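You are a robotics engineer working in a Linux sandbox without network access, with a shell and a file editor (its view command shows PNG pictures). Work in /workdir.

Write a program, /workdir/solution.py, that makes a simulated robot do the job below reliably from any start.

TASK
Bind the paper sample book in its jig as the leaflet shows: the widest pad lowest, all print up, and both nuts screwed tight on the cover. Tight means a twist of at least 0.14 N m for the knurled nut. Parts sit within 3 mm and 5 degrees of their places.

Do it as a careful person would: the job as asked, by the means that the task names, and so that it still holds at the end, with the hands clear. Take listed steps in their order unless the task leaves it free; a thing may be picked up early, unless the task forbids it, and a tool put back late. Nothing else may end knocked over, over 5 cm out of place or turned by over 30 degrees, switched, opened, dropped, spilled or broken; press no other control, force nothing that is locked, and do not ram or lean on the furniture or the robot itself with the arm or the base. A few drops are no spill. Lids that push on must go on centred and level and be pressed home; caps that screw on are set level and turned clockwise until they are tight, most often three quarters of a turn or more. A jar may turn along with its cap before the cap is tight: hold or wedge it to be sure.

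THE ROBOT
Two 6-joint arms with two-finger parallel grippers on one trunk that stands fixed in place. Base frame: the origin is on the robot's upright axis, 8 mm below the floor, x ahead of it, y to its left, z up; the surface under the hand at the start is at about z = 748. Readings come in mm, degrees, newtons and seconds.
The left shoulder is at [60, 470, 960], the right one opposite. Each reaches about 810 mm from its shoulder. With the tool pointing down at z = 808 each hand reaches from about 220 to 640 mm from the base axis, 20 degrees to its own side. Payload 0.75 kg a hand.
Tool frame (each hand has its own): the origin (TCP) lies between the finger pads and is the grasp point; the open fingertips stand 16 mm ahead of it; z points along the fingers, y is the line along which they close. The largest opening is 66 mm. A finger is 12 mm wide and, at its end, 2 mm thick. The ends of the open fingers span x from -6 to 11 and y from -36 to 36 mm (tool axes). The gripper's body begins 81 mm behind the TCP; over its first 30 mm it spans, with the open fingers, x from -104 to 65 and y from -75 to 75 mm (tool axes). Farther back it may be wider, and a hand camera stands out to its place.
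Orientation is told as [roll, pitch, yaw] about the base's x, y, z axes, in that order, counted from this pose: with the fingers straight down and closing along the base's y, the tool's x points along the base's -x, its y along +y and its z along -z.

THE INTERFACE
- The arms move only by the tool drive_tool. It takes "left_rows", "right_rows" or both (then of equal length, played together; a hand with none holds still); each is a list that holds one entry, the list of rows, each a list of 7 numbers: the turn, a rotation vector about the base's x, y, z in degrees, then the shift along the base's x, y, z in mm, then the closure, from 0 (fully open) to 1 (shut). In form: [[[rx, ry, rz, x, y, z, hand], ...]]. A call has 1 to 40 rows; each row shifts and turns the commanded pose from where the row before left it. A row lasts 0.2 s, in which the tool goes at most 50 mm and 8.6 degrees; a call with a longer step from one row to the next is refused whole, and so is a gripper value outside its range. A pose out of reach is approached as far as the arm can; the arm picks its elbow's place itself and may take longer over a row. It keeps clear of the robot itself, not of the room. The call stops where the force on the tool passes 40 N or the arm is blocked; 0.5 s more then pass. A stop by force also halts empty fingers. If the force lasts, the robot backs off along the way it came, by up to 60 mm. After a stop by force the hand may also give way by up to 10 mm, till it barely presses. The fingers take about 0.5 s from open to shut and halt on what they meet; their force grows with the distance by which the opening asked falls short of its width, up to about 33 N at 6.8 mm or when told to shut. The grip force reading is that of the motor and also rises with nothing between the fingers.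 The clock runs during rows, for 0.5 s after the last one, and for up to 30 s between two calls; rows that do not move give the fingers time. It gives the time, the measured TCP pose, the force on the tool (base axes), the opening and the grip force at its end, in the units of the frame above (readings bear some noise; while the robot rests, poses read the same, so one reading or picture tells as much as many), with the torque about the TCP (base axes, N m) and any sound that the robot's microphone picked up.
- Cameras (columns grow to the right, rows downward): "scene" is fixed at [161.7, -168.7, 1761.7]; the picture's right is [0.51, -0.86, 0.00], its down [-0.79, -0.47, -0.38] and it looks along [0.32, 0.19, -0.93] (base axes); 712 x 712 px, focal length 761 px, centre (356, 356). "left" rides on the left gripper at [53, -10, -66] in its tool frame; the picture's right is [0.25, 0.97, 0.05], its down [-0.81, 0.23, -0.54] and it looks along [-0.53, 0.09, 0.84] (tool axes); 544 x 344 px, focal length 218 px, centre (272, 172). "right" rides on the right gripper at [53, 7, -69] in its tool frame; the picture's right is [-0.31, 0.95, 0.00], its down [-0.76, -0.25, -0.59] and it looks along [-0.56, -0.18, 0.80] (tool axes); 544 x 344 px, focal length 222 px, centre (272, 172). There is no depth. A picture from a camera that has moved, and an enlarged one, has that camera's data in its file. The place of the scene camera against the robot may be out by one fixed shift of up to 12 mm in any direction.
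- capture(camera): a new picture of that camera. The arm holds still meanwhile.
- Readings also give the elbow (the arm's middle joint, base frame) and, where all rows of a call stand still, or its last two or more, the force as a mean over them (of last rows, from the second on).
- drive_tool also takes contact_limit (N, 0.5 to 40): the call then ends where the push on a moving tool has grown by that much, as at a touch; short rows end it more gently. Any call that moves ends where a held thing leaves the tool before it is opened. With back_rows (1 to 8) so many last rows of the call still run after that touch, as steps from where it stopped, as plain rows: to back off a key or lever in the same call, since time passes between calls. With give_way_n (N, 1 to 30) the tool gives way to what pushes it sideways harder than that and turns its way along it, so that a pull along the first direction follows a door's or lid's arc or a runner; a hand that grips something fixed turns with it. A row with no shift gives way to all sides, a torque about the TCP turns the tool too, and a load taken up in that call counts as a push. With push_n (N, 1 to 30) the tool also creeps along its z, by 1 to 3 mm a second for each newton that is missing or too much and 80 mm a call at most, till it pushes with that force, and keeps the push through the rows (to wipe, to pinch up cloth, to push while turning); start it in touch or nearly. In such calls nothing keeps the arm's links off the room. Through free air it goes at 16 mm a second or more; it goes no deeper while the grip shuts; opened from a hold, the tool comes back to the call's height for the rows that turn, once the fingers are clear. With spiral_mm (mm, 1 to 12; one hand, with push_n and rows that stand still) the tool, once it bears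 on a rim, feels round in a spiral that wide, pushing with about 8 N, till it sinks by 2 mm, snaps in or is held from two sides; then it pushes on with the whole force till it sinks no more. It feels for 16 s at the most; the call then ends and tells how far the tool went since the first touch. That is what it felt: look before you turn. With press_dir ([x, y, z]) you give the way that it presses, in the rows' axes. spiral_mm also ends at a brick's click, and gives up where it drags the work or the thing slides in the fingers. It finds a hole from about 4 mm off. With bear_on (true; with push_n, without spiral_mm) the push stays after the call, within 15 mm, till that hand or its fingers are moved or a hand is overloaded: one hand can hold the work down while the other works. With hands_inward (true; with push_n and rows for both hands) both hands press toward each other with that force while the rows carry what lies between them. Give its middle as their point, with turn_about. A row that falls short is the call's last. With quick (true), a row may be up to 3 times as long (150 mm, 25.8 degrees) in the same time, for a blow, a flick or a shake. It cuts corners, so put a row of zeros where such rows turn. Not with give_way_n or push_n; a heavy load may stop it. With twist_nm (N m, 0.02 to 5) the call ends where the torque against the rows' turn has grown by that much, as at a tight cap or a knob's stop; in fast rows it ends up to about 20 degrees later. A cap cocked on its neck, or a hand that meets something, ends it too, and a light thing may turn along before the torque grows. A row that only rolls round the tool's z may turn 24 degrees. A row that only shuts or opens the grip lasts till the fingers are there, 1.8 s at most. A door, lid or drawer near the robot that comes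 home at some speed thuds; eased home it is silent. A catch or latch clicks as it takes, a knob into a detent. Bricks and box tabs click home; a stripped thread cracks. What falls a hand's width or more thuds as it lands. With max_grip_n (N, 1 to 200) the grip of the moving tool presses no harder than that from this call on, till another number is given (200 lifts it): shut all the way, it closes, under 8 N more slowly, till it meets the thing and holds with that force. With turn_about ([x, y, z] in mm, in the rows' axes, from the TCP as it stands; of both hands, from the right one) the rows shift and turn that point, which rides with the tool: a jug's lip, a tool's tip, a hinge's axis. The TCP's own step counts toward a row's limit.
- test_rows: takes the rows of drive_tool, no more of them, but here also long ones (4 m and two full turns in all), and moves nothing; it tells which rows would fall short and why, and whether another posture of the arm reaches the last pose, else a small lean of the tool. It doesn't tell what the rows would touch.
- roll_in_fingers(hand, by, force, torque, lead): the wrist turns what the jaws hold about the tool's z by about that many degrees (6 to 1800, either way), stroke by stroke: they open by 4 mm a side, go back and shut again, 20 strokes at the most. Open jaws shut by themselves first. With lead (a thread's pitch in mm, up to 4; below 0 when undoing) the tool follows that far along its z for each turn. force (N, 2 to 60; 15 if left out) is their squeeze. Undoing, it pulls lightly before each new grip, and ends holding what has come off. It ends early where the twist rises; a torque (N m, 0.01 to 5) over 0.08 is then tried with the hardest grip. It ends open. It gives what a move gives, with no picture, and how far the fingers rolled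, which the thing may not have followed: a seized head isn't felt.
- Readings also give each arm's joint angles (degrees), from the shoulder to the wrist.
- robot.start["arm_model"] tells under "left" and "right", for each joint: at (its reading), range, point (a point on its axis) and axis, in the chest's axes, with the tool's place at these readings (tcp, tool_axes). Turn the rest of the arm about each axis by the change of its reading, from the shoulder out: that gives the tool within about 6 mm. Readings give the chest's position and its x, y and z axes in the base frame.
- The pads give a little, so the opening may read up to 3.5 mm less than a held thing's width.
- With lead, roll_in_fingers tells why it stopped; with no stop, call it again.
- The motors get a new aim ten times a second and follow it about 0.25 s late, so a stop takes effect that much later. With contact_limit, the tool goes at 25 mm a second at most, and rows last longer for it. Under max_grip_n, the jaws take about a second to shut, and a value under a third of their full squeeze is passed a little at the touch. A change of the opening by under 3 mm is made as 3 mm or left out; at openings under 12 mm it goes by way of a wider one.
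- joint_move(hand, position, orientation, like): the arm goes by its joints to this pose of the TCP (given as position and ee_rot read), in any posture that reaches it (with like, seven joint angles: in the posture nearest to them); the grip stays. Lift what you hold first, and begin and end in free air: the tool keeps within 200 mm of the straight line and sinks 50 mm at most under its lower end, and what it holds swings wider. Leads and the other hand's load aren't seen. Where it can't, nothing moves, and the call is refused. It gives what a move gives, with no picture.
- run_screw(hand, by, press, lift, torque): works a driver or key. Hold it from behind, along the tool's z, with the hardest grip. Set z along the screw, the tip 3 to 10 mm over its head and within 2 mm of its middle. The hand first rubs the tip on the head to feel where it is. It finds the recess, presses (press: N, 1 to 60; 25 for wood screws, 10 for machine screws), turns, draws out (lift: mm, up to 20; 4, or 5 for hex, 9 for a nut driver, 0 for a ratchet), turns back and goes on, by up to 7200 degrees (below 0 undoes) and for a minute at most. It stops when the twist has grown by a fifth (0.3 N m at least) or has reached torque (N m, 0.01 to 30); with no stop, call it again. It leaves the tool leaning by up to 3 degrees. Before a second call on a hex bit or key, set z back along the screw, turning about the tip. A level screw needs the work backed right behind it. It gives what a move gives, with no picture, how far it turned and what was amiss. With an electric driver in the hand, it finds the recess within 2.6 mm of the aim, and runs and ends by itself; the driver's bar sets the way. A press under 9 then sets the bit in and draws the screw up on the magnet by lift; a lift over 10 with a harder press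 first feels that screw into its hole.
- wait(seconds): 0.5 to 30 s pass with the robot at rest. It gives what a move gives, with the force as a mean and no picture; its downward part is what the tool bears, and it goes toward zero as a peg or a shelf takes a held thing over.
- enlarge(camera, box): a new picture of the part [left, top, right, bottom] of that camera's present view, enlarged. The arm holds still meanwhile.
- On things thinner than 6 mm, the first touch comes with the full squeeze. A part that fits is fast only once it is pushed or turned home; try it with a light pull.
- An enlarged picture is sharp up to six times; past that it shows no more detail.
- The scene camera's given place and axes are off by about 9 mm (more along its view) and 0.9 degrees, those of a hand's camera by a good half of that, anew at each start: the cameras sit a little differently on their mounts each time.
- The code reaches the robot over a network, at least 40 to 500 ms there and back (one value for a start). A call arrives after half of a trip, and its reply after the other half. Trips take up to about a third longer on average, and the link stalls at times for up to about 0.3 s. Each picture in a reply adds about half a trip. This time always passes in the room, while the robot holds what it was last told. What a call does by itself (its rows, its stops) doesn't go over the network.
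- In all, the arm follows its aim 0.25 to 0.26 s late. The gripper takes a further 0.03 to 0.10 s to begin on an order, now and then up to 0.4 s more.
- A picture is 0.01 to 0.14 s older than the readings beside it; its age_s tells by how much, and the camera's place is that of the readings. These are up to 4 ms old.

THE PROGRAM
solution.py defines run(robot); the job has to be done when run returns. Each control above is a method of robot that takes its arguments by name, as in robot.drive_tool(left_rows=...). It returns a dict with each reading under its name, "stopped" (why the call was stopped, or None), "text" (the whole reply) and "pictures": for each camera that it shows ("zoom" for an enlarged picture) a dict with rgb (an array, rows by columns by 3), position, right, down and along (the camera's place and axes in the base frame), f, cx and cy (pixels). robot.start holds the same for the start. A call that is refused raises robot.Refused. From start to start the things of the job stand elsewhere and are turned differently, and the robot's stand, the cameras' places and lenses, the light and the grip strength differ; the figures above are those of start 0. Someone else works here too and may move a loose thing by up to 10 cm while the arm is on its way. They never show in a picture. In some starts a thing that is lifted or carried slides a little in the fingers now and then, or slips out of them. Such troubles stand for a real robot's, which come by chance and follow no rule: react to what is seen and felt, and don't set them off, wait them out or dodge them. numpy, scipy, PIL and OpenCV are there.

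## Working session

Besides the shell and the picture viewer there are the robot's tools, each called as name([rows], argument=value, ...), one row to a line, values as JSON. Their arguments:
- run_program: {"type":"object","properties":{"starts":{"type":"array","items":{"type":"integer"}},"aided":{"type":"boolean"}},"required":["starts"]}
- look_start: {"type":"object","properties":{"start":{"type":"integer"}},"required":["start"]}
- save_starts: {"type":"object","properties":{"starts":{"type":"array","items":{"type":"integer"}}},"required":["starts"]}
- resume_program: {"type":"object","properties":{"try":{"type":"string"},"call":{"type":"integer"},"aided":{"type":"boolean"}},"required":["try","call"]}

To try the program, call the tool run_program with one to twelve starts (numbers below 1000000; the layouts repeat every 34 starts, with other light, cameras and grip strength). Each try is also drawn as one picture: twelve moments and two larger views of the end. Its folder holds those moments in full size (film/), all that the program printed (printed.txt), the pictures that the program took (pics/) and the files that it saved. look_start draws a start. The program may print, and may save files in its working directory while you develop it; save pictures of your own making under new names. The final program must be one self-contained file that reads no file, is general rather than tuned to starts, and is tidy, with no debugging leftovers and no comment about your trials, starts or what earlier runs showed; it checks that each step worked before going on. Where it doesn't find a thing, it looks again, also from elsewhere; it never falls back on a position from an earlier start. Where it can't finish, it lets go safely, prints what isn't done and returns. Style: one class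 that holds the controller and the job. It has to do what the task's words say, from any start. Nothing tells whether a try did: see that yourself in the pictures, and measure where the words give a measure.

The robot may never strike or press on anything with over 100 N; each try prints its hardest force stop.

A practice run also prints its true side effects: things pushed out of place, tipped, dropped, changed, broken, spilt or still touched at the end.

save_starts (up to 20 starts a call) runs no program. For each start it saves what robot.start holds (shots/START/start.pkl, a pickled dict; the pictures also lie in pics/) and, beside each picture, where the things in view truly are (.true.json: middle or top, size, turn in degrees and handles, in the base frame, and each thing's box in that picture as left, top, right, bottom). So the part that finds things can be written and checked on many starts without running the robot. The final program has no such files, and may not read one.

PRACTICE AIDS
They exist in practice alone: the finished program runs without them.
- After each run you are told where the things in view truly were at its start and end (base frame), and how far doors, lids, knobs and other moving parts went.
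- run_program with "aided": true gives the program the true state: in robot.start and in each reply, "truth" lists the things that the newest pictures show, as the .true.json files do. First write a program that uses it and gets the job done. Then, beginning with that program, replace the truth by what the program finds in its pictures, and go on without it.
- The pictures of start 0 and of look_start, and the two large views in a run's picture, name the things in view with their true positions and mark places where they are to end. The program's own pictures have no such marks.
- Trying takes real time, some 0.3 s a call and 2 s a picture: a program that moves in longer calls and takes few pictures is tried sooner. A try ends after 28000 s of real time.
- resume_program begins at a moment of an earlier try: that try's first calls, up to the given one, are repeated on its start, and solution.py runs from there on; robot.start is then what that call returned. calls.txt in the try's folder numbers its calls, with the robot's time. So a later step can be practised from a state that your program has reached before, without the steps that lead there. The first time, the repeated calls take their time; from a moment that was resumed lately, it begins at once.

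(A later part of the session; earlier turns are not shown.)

View /workdir/pics/m0.png

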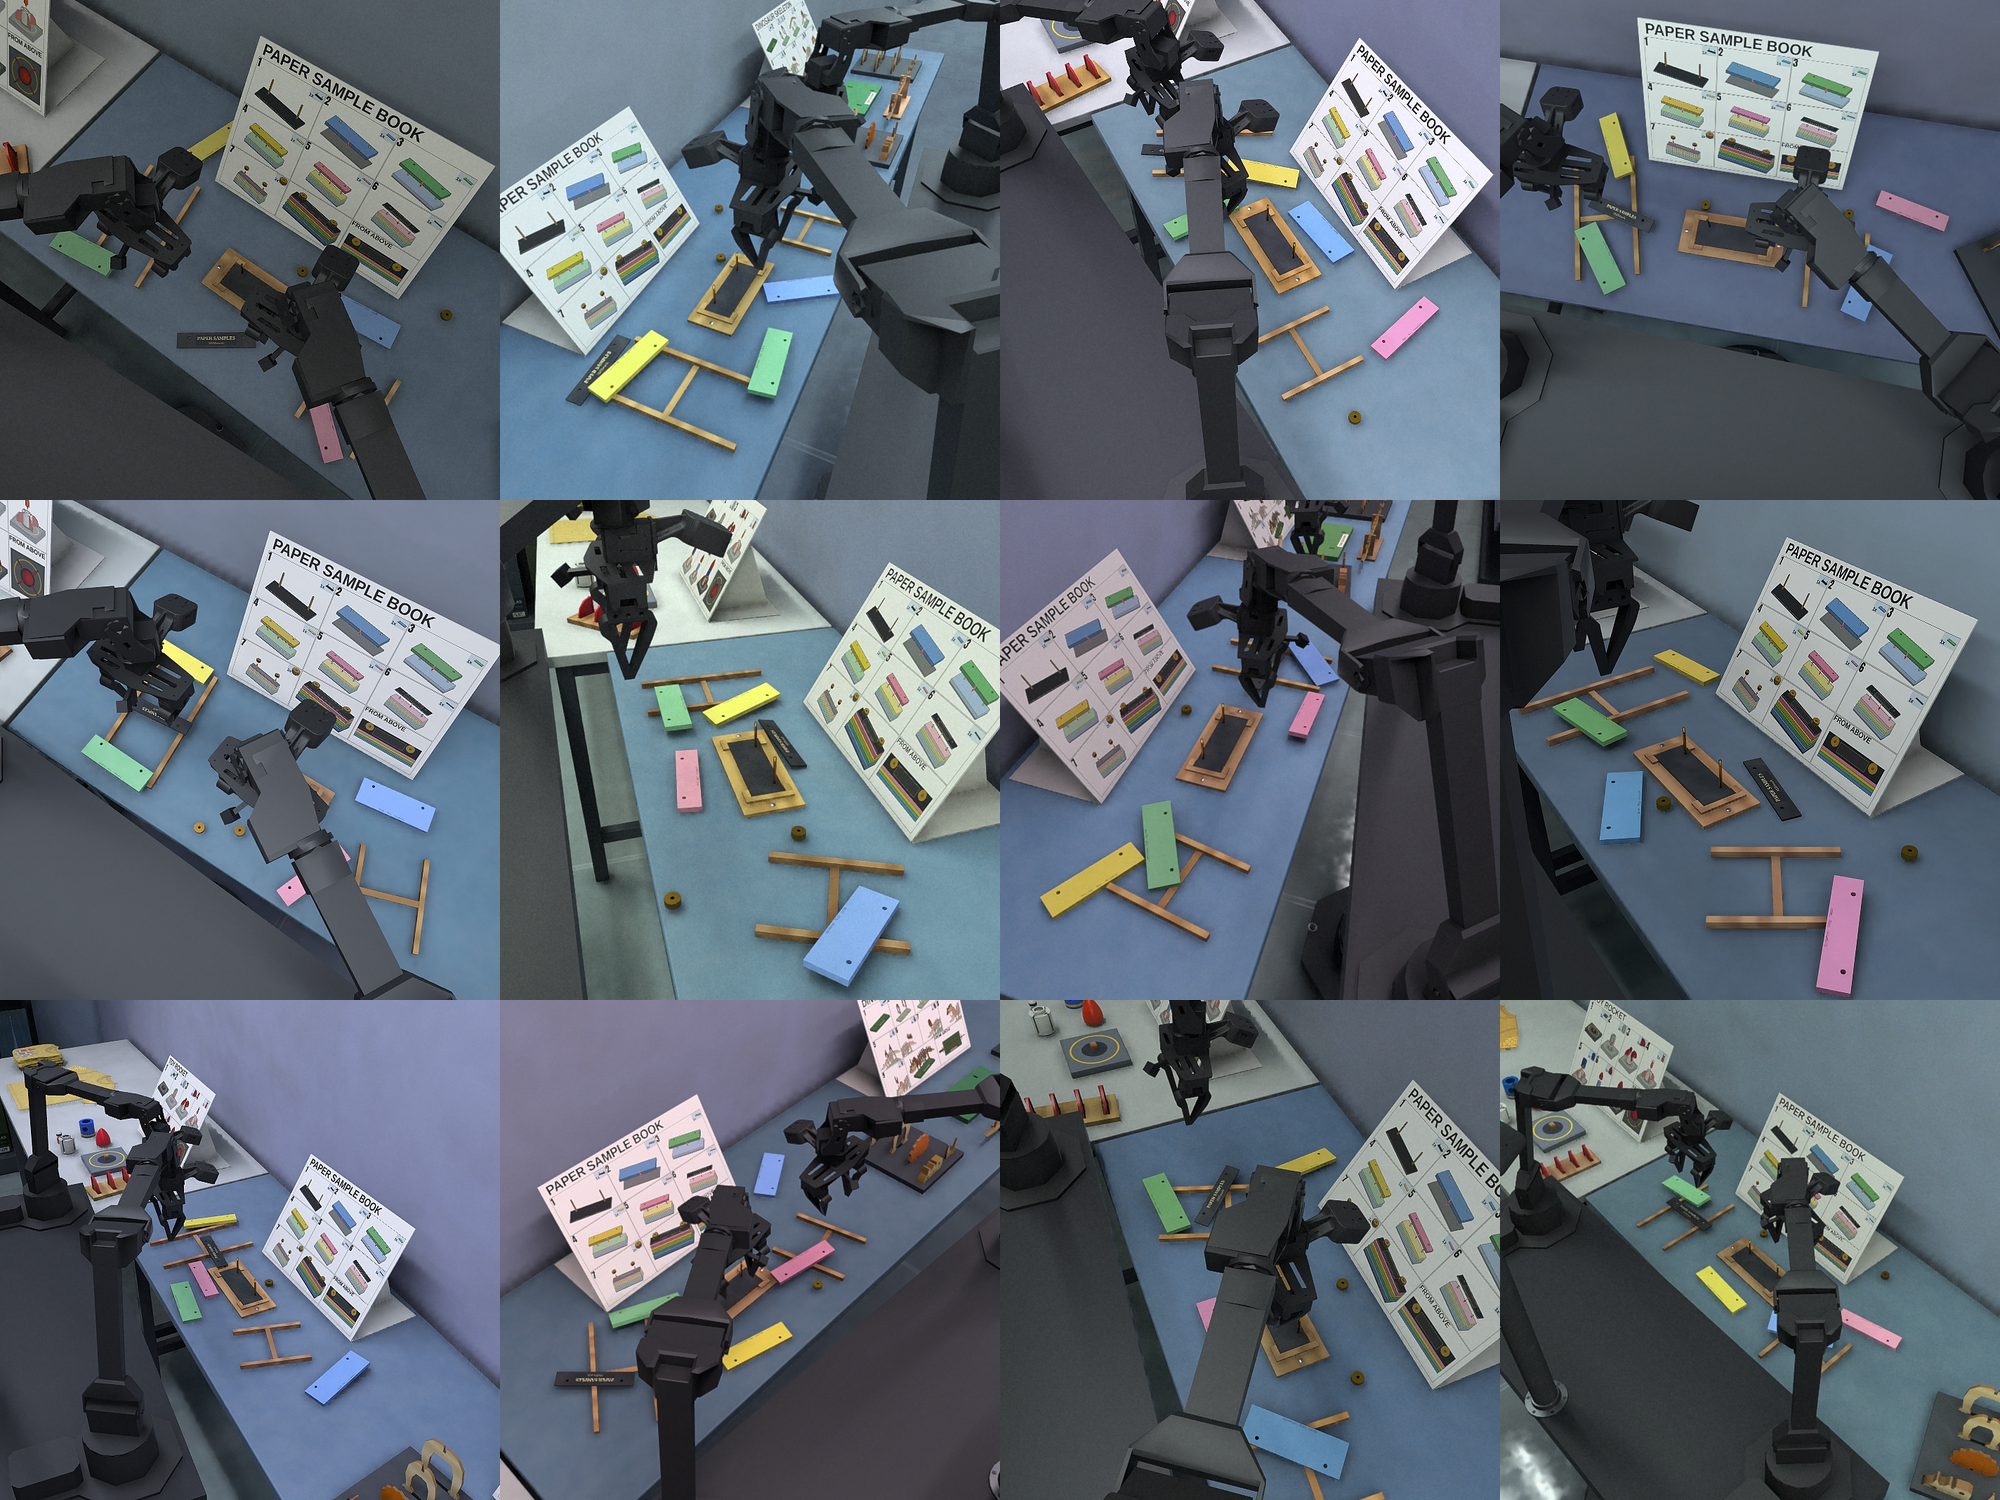

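View /workdir/pics/m1.png

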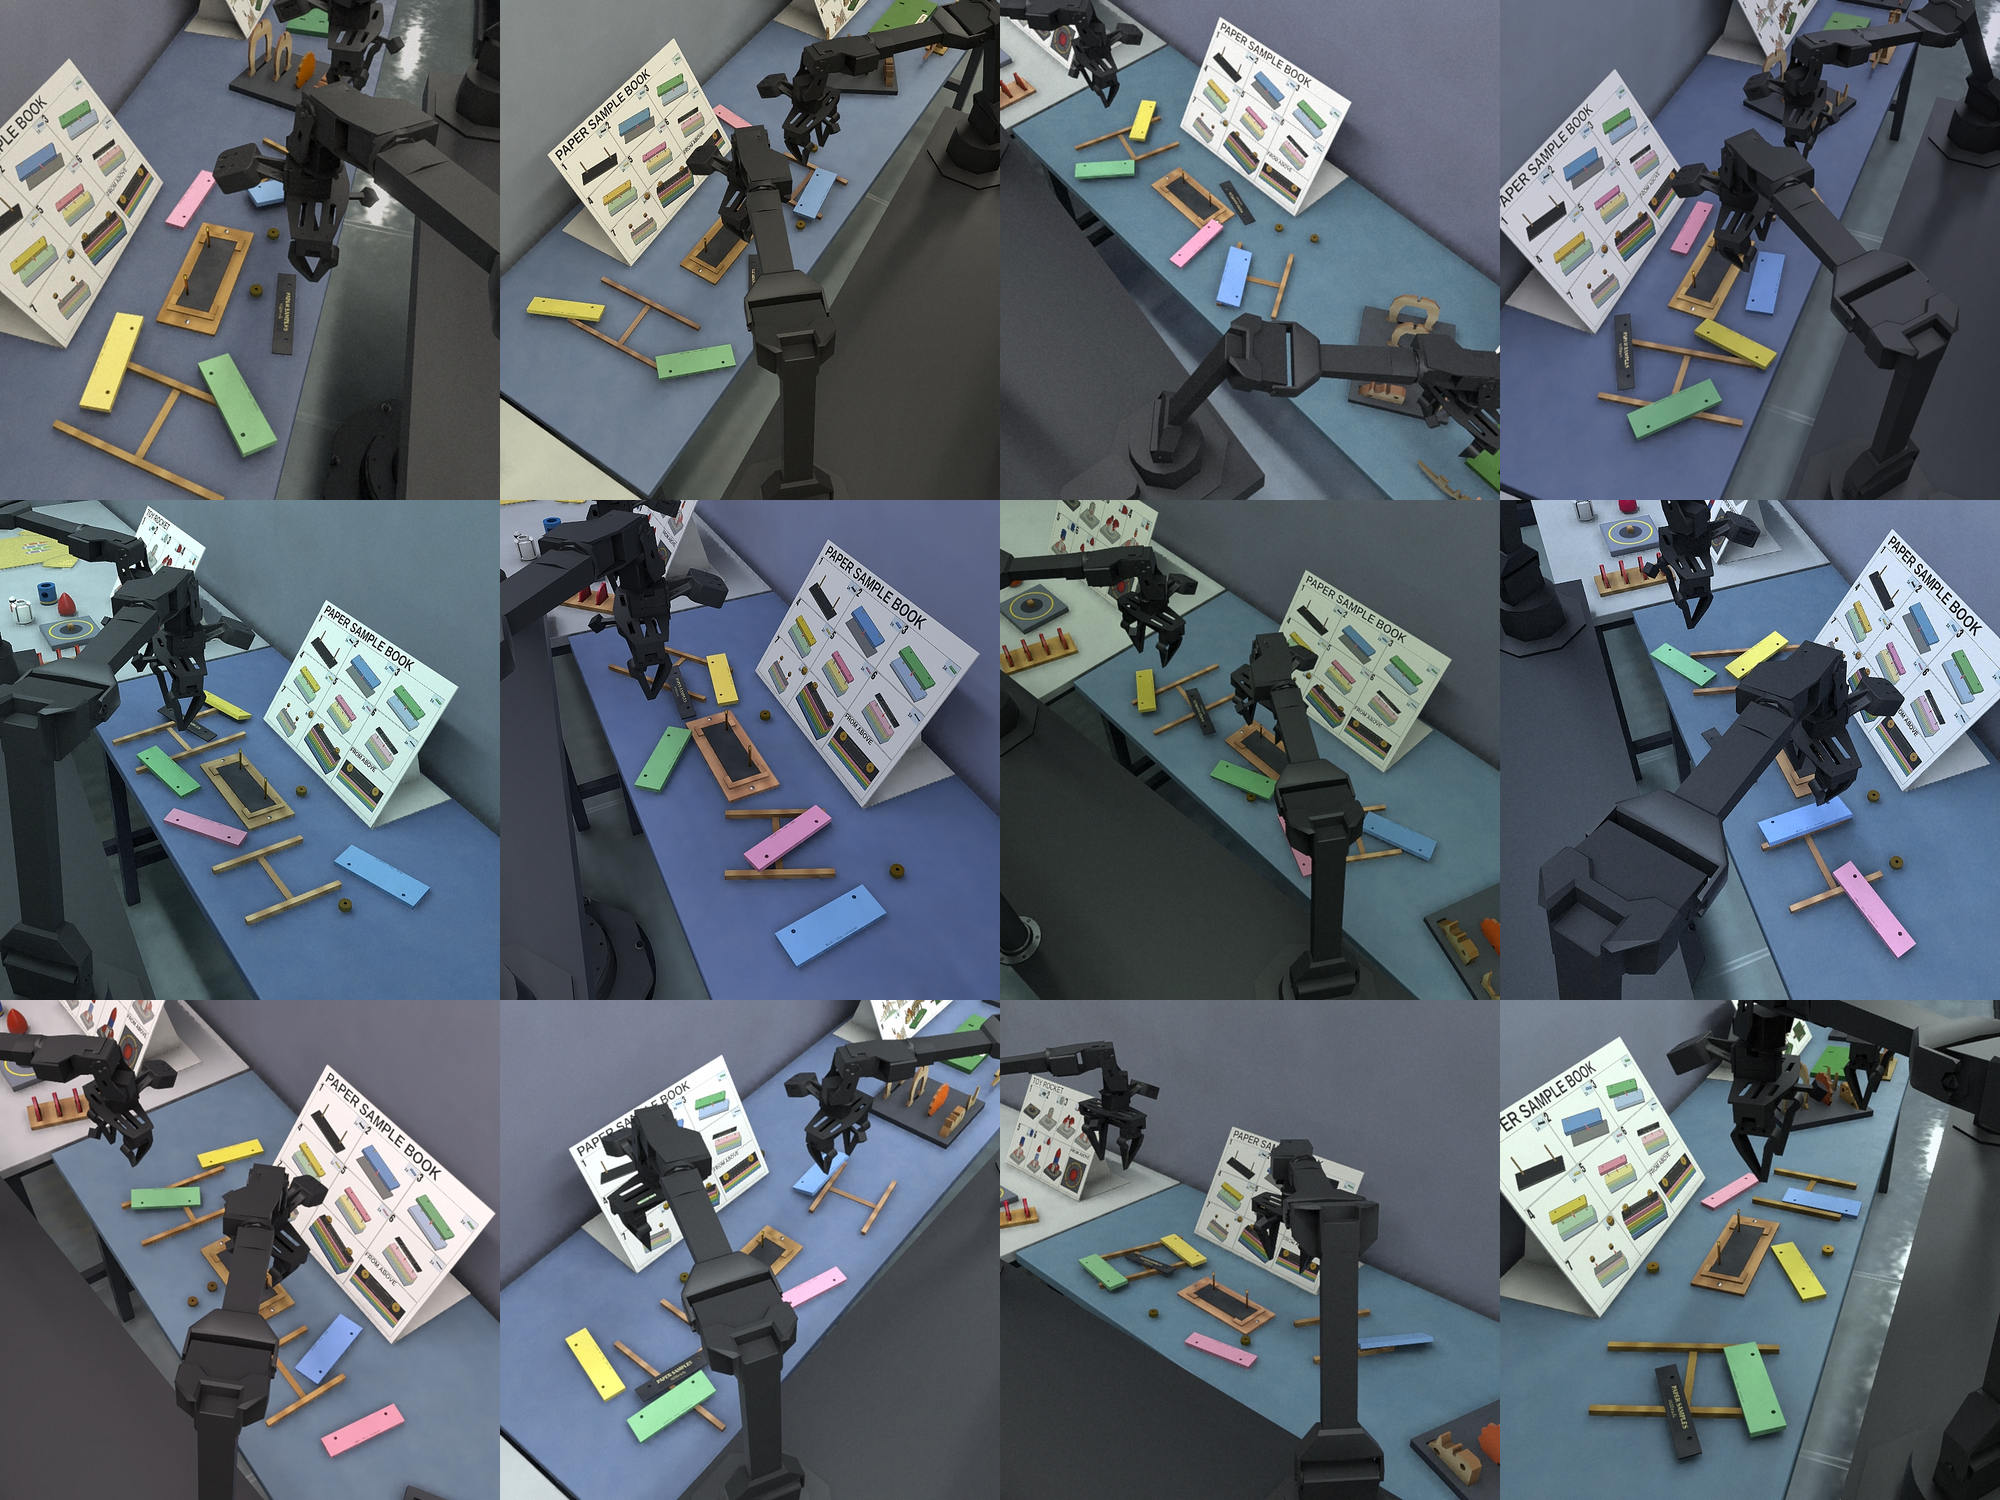

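View /workdir/pics/m2.png

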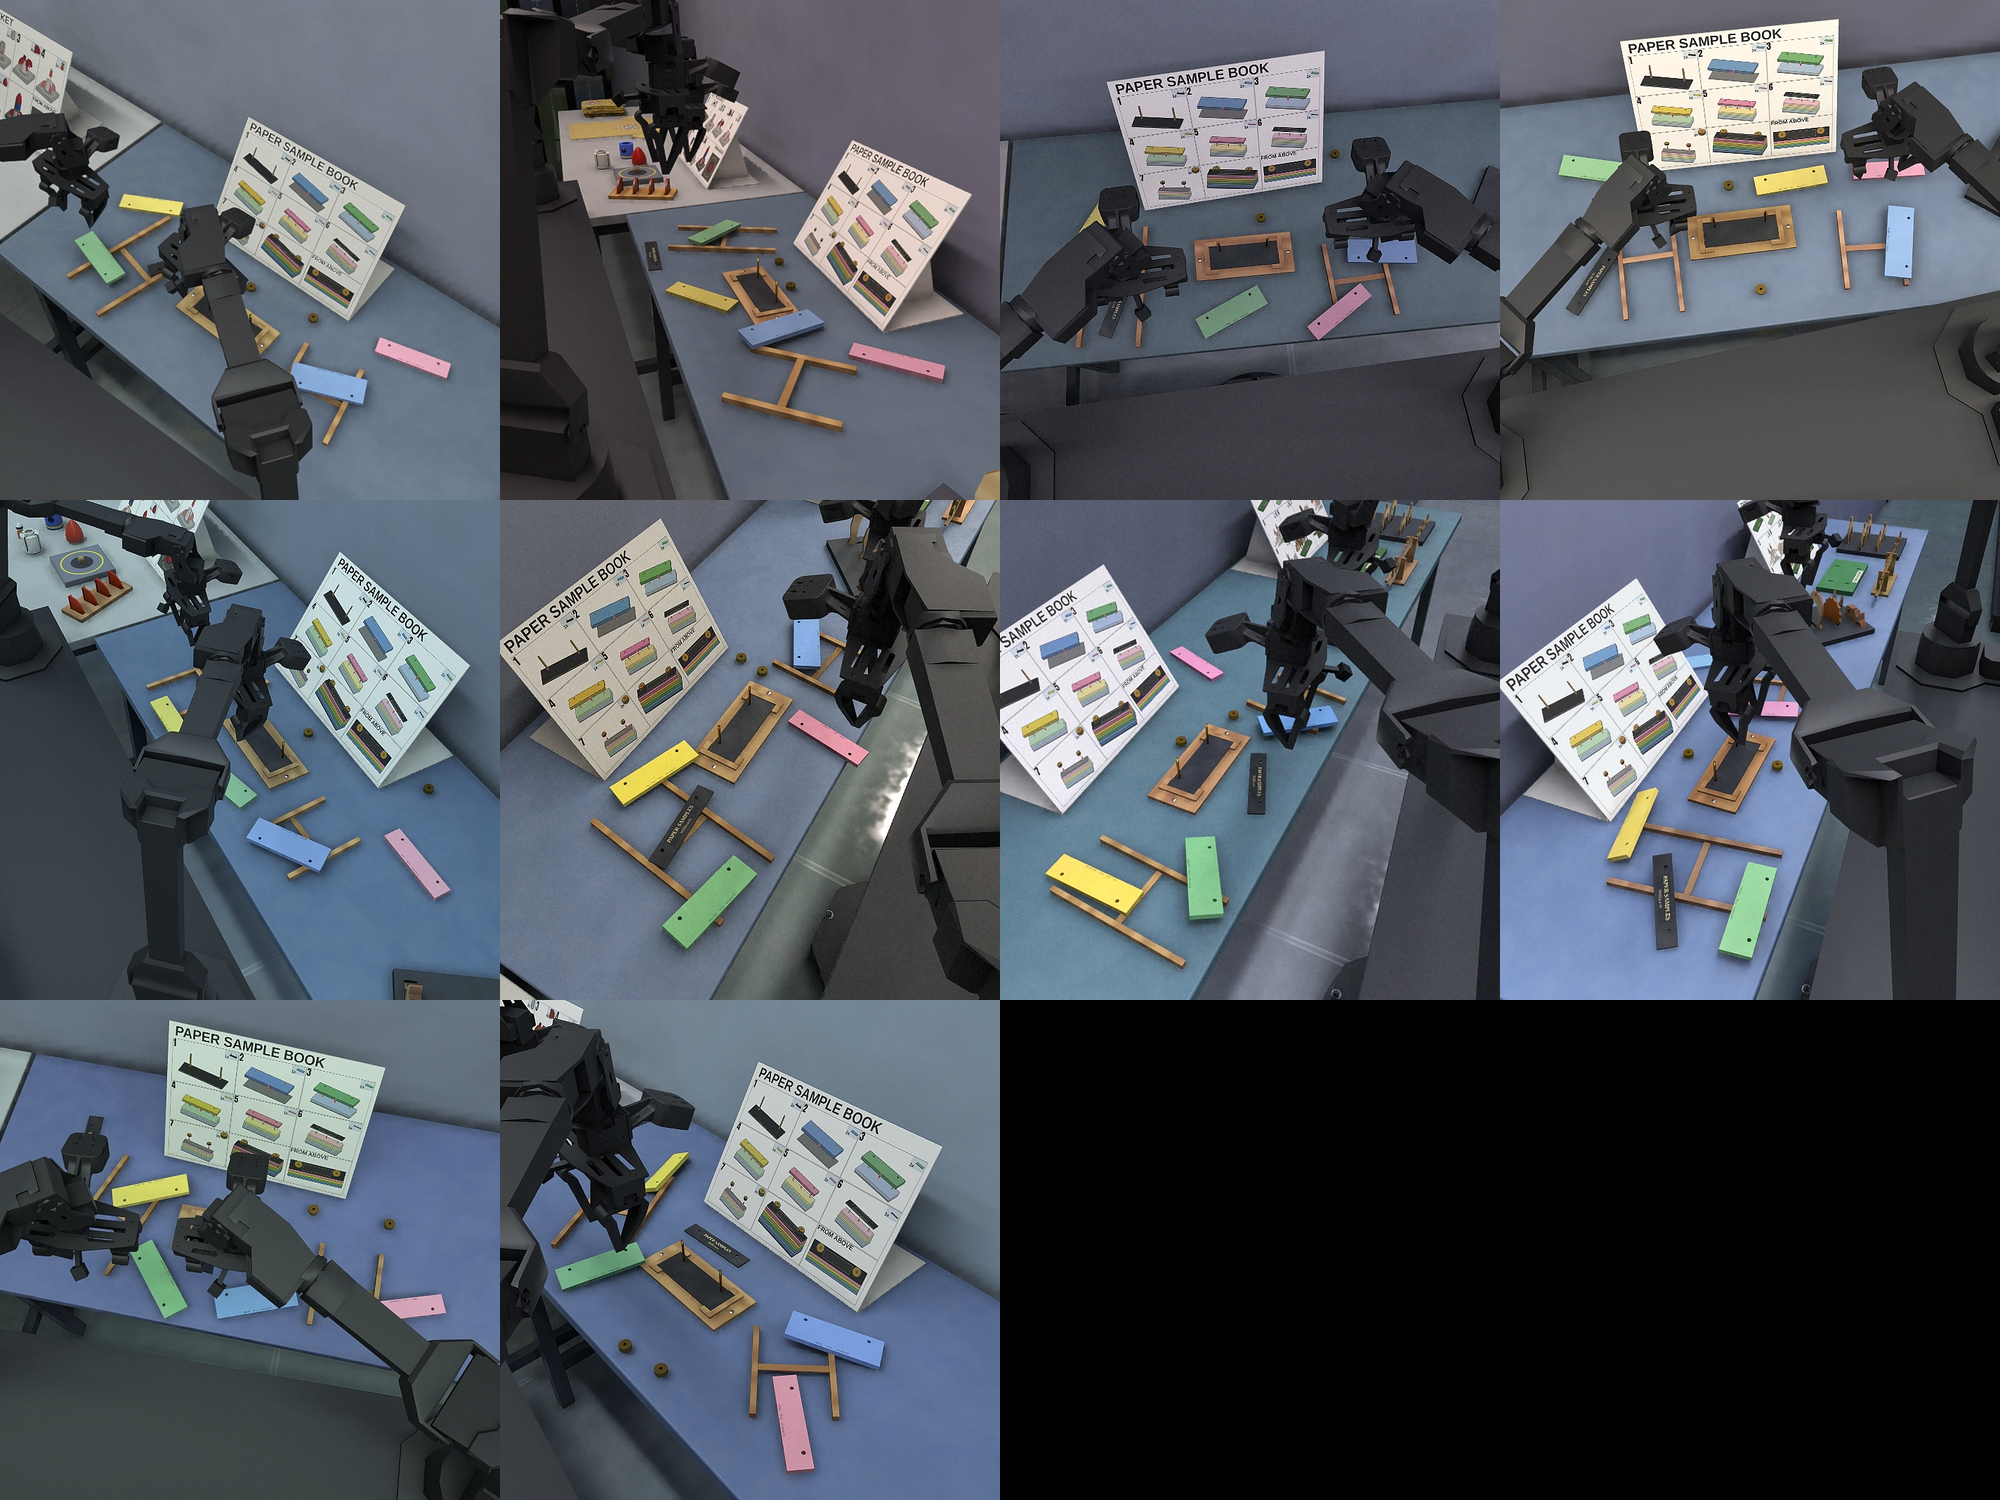

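```bash
cd /workdir; cat > solution.py <<'E'
import numpy as np, pickle
def run(robot):
    s=robot.start
    print(s.keys())
    print(s['truth'])
    r=robot.drive_tool(left_rows=[[[0,0,0,0,20,0,0]]*8],right_rows=[[[0,0,0,0,-20,0,0]]*8])
    print(r['text']); print(r.keys(), r['pictures'].keys())
    r=robot.capture(camera='scene')
    print(r['text']); print(r.keys())
    tr=r['truth']
    print(tr)
    if isinstance(tr,dict): tr=tr.get('things',tr.get('scene'))
    for t in tr:
        if t['name'] in('leaflet','back board','knurled nut','front cover','sample pad'):
            b=t['box']; m=30 if t['name']=='back board' else 8
            try:
                r=robot.enlarge(camera='scene',box=[max(0,b[0]-m),max(0,b[1]-m),min(711,b[2]+m),min(711,b[3]+m)])
                print(t['name'],r['text'],{k:(v if k!='rgb' else v.shape) for k,v in r['pictures']['zoom'].items()})
            except Exception as e: print(e)
    r=robot.enlarge(camera='left',box=[200,100,340,240])
    print(r['text'],{k:(v if k!='rgb' else v.shape) for k,v in r['pictures']['zoom'].items()})
    r=robot.enlarge(camera='left',box=[0,0,544,344])
    print(r['text'],{k:(v if k!='rgb' else v.shape) for k,v in r['pictures']['zoom'].items()})
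E
```

```text
(no output)
```

run_program(starts=[7], aided=true)

```text
start 7: the program crashed; ended at 2 s after 2 calls; force stops 0; side effects: none; picture: runs/003_start7/film.png
truly, at the start (base frame, mm): sample pad middle [342.0, 39.0, 744.0], turned 61.0 degrees; sample pad middle [392.0, 264.0, 757.0], turned 99.0 degrees; sample pad middle [641.0, 364.0, 744.0], turned -81.0 degrees; sample pad middle [439.0, -324.0, 753.0], turned -138.0 degrees; front cover middle [546.0, -44.0, 741.0], turned 77.0 degrees; knurled nut middle [391.0, 6.0, 746.0], turned 143.0 degrees; knurled nut middle [606.0, -271.0, 746.0], turned 52.0 degrees; paper rest middle [448.0, 324.0, 745.0], turned -88.0 degrees; back board middle [462.0, 41.0, 774.0], turned -91.0 degrees; paper rest middle [429.0, -216.0, 745.0], turned -125.0 degrees; leaflet middle [722.0, 27.0, 873.0], turned -92.0 degrees
truly, at the end (base frame, mm): sample pad middle [342.0, 39.0, 744.0], turned 61.0 degrees; sample pad middle [392.0, 264.0, 757.0], turned 99.0 degrees; sample pad middle [641.0, 364.0, 744.0], turned -81.0 degrees; sample pad middle [439.0, -324.0, 753.0], turned -138.0 degrees; front cover middle [546.0, -44.0, 741.0], turned 77.0 degrees; knurled nut middle [391.0, 6.0, 746.0], turned 143.0 degrees; knurled nut middle [606.0, -271.0, 746.0], turned 52.0 degrees; paper rest middle [448.0, 324.0, 745.0], turned -88.0 degrees; rocket fin middle [410.0, 667.0, 767.0], turned -109.0 degrees; paper rest middle [429.0, -216.0, 745.0], turned -125.0 degrees; fin holder middle [338.0, 692.0, 745.0], turned -109.0 degrees; back board middle [462.0, 41.0, 774.0], turned -91.0 degrees
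t_gripper_force', 'left_joint angles', 'left_elbow', 'right_position', 'right_ee_rot', 'right_force', 'right_torque', 'right_opening', 'right_gripper_force', 'right_joint angles', 'right_elbow', "left joints allow a turn about the tool's z of", "right joints allow a turn about the tool's z of", 'chest position', 'chest axes', 'truth', 'pictures']) dict_keys([])
taken
dict_keys(['stopped', 'text', 'taken', 'truth', 'pictures'])
[{'name': 'sample pad', 'centre': [342.0, 39.0, 744.0], 'size': [154.0, 54.0, 10.0], 'yaw': 61.0, 'tilt': 0, 'foot_top_z': [739.0, 749.0]}, {'name': 'sample pad', 'centre': [392.0, 264.0, 757.0], 'size': [154.0, 48.0, 10.0], 'yaw': 99.0, 'tilt': 0, 'foot_top_z': [752.0, 762.0]}, {'name': 'sample pad', 'centre': [641.0, 364.0, 744.0], 'size': [154.0, 42.0, 10.0], 'yaw': -81.0, 'tilt': 0, 'foot_top_z': [739.0, 749.0]}, {'name': 'sample pad', 'centre': [439.0, -324.0, 753.0], 'size': [154.0, 37.0, 10.0], 'yaw': -138.0, 'tilt': 7, 'foot_top_z': [739.0, 767.0]}, {'name': 'front cover', 'centre': [546.0, -44.0, 741.0], 'size': [154.0, 31.0, 4.0], 'yaw': 77.0, 'tilt': 0, 'foot_top_z': [739.0, 743.0]}, {'name': 'knurled nut', 'centre': [391.0, 6.0, 746.0], 'size': [21.0, 21.0, 13.0], 'yaw': 143.0, 'tilt': 0, 'foot_top_z': [739.0, 752.0]}, {'name': 'knurled nut', 'centre': [606.0, -271.0, 746.0], 'size': [21.0, 21.0, 13.0], 'yaw': 52.0, 'tilt': 0, 'foot_top_z': [739.0, 752.0]}, {'name': 'paper rest', 'centre': [448.0, 324.0, 745.0], 'size': [135.0, 271.0, 13.0], 'yaw': -88.0, 'tilt': 0, 'foot_top_z': [739.0, 752.0]}, {'name': 'rocket fin', 'centre': [410.0, 667.0, 767.0], 'size': [48.0, 11.0, 47.0], 'yaw': -109.0, 'tilt': 0, 'foot_top_z': [744.0, 791.0]}, {'name': 'paper rest', 'centre': [429.0, -216.0, 745.0], 'size': [131.0, 172.0, 11.0], 'yaw': -125.0, 'tilt':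 0, 'foot_top_z': [739.0, 750.0]}, {'name': 'fin holder', 'centre': [338.0, 692.0, 745.0], 'size': [82.0, 205.0, 12.0], 'yaw': -109.0, 'tilt': 0, 'foot_top_z': [739.0, 751.0]}, {'name': 'back board', 'centre': [462.0, 41.0, 774.0], 'size': [154.0, 54.0, 54.0], 'yaw': -91.0, 'tilt': 0, 'foot_top_z': [747.0, 801.0]}]
Traceback (most recent call last):
  File "solution.py", line 15, in run
    b=t['box']; m=30 if t['name']=='back board' else 8
      ~^^^^^^^
KeyError: 'box'
```

```bash
cd /workdir; cat runs/003_start7/printed.txt | sed -n 3,30p | cut -c1-400; cat > solution.py <<'E'
import numpy as np, pickle
def proj(p,X):
    d=np.array(X)-p['position']; z=d@p['along']
    return p['cx']+p['f']*(d@p['right'])/z, p['cy']+p['f']*(d@p['down'])/z, z
def run(robot):
    s=robot.start
    r=robot.drive_tool(left_rows=[[[0,0,0,0,20,0,0]]*8],right_rows=[[[0,0,0,0,-20,0,0]]*8])
    p=s['pictures']['scene']
    for t in s['truth']:
        if t['name'] in('leaflet','back board','knurled nut','front cover','sample pad'):
            u,v,z=proj(p,t['centre']); m=max(t['size'])*.65*p['f']/z+5
            try:
                r=robot.enlarge(camera='scene',box=[int(max(0,u-m)),int(max(0,v-m)),int(min(711,u+m)),int(min(711,v+m))])
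                print(t['name'],r['text'],{k:(v if k!='rgb' else v.shape) for k,v in r['pictures']['zoom'].items() if k in('f','cx','cy','rgb')})
            except Exception as e: print(e)
    r=robot.enlarge(camera='left',box=[200,100,340,240])
    print(r['text'],{k:(v if k!='rgb' else v.shape) for k,v in r['pictures']['zoom'].items()})
    r=robot.enlarge(camera='left',box=[0,0,544,344])
    print(r['text'],{k:(v if k!='rgb' else v.shape) for k,v in r['pictures']['zoom'].items()})
    r=robot.capture(camera='left')
    print(r['text'],{k:(v if k!='rgb' else v.shape) for k,v in r['pictures']['left'].items()})
E
```

```text
clock: 2.2
left_position: [360.0, 372.4, 986.2]
left_ee_rot: [0.5, 1.6, -0.1]
left_force: [6.6, -2.2, 2.1]
left_torque: [0.1, 0.17, -0.01]
left_opening: 65.9
left_gripper_force: 0.1
left_joint angles: [18.0, -5.2, 0.0, 110.4, 0.0, 76.5, 17.8]
left_elbow: [90.1, 460.0, 1264.0]
right_position: [264.3, -278.8, 1083.4]
right_ee_rot: [-0.8, 0.9, 0.0]
right_force: [3.8, 3.3, 2.7]
right_torque: [0.01, 0.01, -0.02]
right_opening: 65.9
right_gripper_force: 0.0
right_joint angles: [43.1, -14.2, 0.0, 100.8, 0.0, 94.5, 43.0]
right_elbow: [48.1, -480.8, 1265.1]
left joints allow a turn about the tool's z of: [190.0, -150.0]
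right joints allow a turn about the tool's z of: [130.0, -210.0]
chest position: [-0.0, 0.0, 960.0]
chest axes: [[1.0, 0.0, 0.0], [0.0, 1.0, 0.0], [0.0, 0.0, 1.0]]
dict_keys(['stopped', 'text', 'clock', 'left_position', 'left_ee_rot', 'left_force', 'left_torque', 'left_opening', 'left_gripper_force', 'left_joint angles', 'left_elbow', 'right_position', 'right_ee_rot', 'right_force', 'right_torque', 'right_opening', 'right_gripper_force', 'right_joint angles', 'right_elbow', "left joints allow a turn about the tool's z of", "right joints allow a turn about th
taken
dict_keys(['stopped', 'text', 'taken', 'truth', 'pictures'])
[{'name': 'sample pad', 'centre': [342.0, 39.0, 744.0], 'size': [154.0, 54.0, 10.0], 'yaw': 61.0, 'tilt': 0, 'foot_top_z': [739.0, 749.0]}, {'name': 'sample pad', 'centre': [392.0, 264.0, 757.0], 'size': [154.0, 48.0, 10.0], 'yaw': 99.0, 'tilt': 0, 'foot_top_z': [752.0, 762.0]}, {'name': 'sample pad', 'centre': [641.0, 364.0, 744.0], 'size': [154.0, 42.0, 10.0], 'yaw': -81.0, 'tilt': 0, 'foot_top_
Traceback (most recent call last):
```

run_program(starts=[7], aided=true)

```text
start 7: the program ran to its end; ended at 5 s after 13 calls; force stops 0; side effects: none; picture: runs/004_start7/film.png
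truly, at the start (base frame, mm): sample pad middle [342.0, 39.0, 744.0], turned 61.0 degrees; sample pad middle [392.0, 264.0, 757.0], turned 99.0 degrees; sample pad middle [641.0, 364.0, 744.0], turned -81.0 degrees; sample pad middle [439.0, -324.0, 753.0], turned -138.0 degrees; front cover middle [546.0, -44.0, 741.0], turned 77.0 degrees; knurled nut middle [391.0, 6.0, 746.0], turned 143.0 degrees; knurled nut middle [606.0, -271.0, 746.0], turned 52.0 degrees; paper rest middle [448.0, 324.0, 745.0], turned -88.0 degrees; back board middle [462.0, 41.0, 774.0], turned -91.0 degrees; paper rest middle [429.0, -216.0, 745.0], turned -125.0 degrees; leaflet middle [722.0, 27.0, 873.0], turned -92.0 degrees
truly, at the end (base frame, mm): sample pad middle [342.0, 39.0, 744.0], turned 61.0 degrees; sample pad middle [392.0, 264.0, 757.0], turned 99.0 degrees; sample pad middle [641.0, 364.0, 744.0], turned -81.0 degrees; sample pad middle [439.0, -324.0, 753.0], turned -138.0 degrees; front cover middle [546.0, -44.0, 741.0], turned 77.0 degrees; knurled nut middle [391.0, 6.0, 746.0], turned 143.0 degrees; knurled nut middle [606.0, -271.0, 746.0], turned 52.0 degrees; paper rest middle [448.0, 324.0, 745.0], turned -88.0 degrees; rocket fin middle [410.0, 667.0, 767.0], turned -109.0 degrees; paper rest middle [429.0, -216.0, 745.0], turned -125.0 degrees; rocket fin middle [362.0, 684.0, 767.0], turned -109.0 degrees; fin holder middle [338.0, 692.0, 745.0], turned -109.0 degrees; rocket fin middle [314.0, 700.0, 767.0], turned -109.0 degrees; back board middle [462.0, 41.0, 774.0], turned -91.0 degrees
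sample pad 3.46 times; it has an f, cx and cy of its own {'f': 3380.6, 'cx': 990.2, 'cy': 96.8, 'rgb': (712, 712, 3)}
sample pad 4.00 times; it has an f, cx and cy of its own {'f': 3912.4, 'cx': 1278.0, 'cy': 536.0, 'rgb': (712, 712, 3)}
sample pad 4.62 times; it has an f, cx and cy of its own {'f': 4522.1, 'cx': 783.7, 'cy': 920.1, 'rgb': (712, 712, 3)}
sample pad 2.78 times; it has an f, cx and cy of its own {'f': 2720.3, 'cx': 13.9, 'cy': -278.1, 'rgb': (712, 712, 3)}
front cover 3.60 times; it has an f, cx and cy of its own {'f': 3517.2, 'cx': 266.1, 'cy': 181.6, 'rgb': (712, 712, 3)}
knurled nut 16.00 times; it has an f, cx and cy of its own {'f': 15649.6, 'cx': 2364.0, 'cy': -804.0, 'rgb': (712, 712, 3)}
knurled nut 16.00 times; it has an f, cx and cy of its own {'f': 15649.6, 'cx': -3172.0, 'cy': -1924.0, 'rgb': (712, 712, 3)}
back board 3.60 times; it has an f, cx and cy of its own {'f': 3517.2, 'cx': 661.7, 'cy': 314.6, 'rgb': (712, 712, 3)}
leaflet 1.46 times; it has an f, cx and cy of its own {'f': 1424.1, 'cx': 195.1, 'cy': 518.3, 'rgb': (712, 712, 3)}
2.46 times; it has an f, cx and cy of its own {'position': array([ 312.6,  365.1, 1057.2]), 'right': array([-0.2868,  0.9545, -0.0806]), 'down': array([0.7595, 0.2779, 0.5882]), 'along': array([ 0.5839,  0.1075, -0.8047]), 'f': 532.2, 'cx': 276.9, 'cy': 176.9, 'age_s': 0.039, 'rgb': (344, 544, 3)}
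1.00 times; it has an f, cx and cy of its own {'position': array([ 312.6,  365.1, 1057.2]), 'right': array([-0.2868,  0.9545, -0.0806]), 'down': array([0.7595, 0.2779, 0.5882]), 'along': array([ 0.5839,  0.1075, -0.8047]), 'f': 216.6, 'cx': 272.0, 'cy': 172.0, 'age_s': 0.039, 'rgb': (344, 544, 3)}
taken {'position': array([ 312.6,  365.1, 1057.2]), 'right': array([-0.2868,  0.9545, -0.0806]), 'down': array([0.7595, 0.2779, 0.5882]), 'along': array([ 0.5839,  0.1075, -0.8047]), 'f': 216.6, 'cx': 272.0, 'cy': 172.0, 'age_s': 0.039, 'rgb': (344, 544, 3)}
```

```bash
cd /workdir; ls runs/004_start7 runs/004_start7/pics; cat runs/004_start7/calls.txt | cut -c1-200; cat > mont.py <<'E'
import sys,glob
from PIL import Image, ImageDraw
def mont(files,out,cols=3,w=None):
    ims=[Image.open(f).convert('RGB') if isinstance(f,str) else Image.fromarray(f) for f in files]
    w=w or ims[0].width
    ims=[i.resize((w,int(i.height*w/i.width)),Image.LANCZOS) for i in ims]
    h=max(i.height for i in ims); rows=(len(ims)+cols-1)//cols
    W=Image.new('RGB',(cols*w,rows*h))
    for k,i in enumerate(ims):
        if isinstance(files[k],str): ImageDraw.Draw(i).text((3,3),files[k].split('/')[-1],fill=(255,255,0))
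        W.paste(i,((k%cols)*w,(k//cols)*h))
    W.save(out)
if __name__=='__main__':
    mont(sys.argv[4:],sys.argv[1],int(sys.argv[2]),int(sys.argv[3]))
E
python3 mont.py pics/a.png 3 600 $(ls runs/004_start7/pics/*zoom*.png | head -9)
```

```text
runs/004_start7:
calls.txt
film
film.png
pics
printed.txt
solution.py

runs/004_start7/pics:
000_left.json
000_left.png
000_right.json
000_right.png
000_scene.json
000_scene.png
002_zoom.json
002_zoom.png
003_zoom.json
003_zoom.png
004_zoom.json
004_zoom.png
005_zoom.json
005_zoom.png
006_zoom.json
006_zoom.png
007_zoom.json
007_zoom.png
008_zoom.json
008_zoom.png
009_zoom.json
009_zoom.png
010_zoom.json
010_zoom.png
011_zoom.json
011_zoom.png
012_zoom.json
012_zoom.png
013_left.json
013_left.png
1 2.2 s drive_tool
2 2.3 s enlarge
3 2.5 s enlarge
4 2.7 s enlarge
5 3.0 s enlarge
6 3.2 s enlarge
7 3.4 s enlarge
8 3.6 s enlarge
9 3.8 s enlarge
10 4.0 s enlarge
11 4.2 s enlarge
12 4.4 s enlarge
13 4.6 s capture
```

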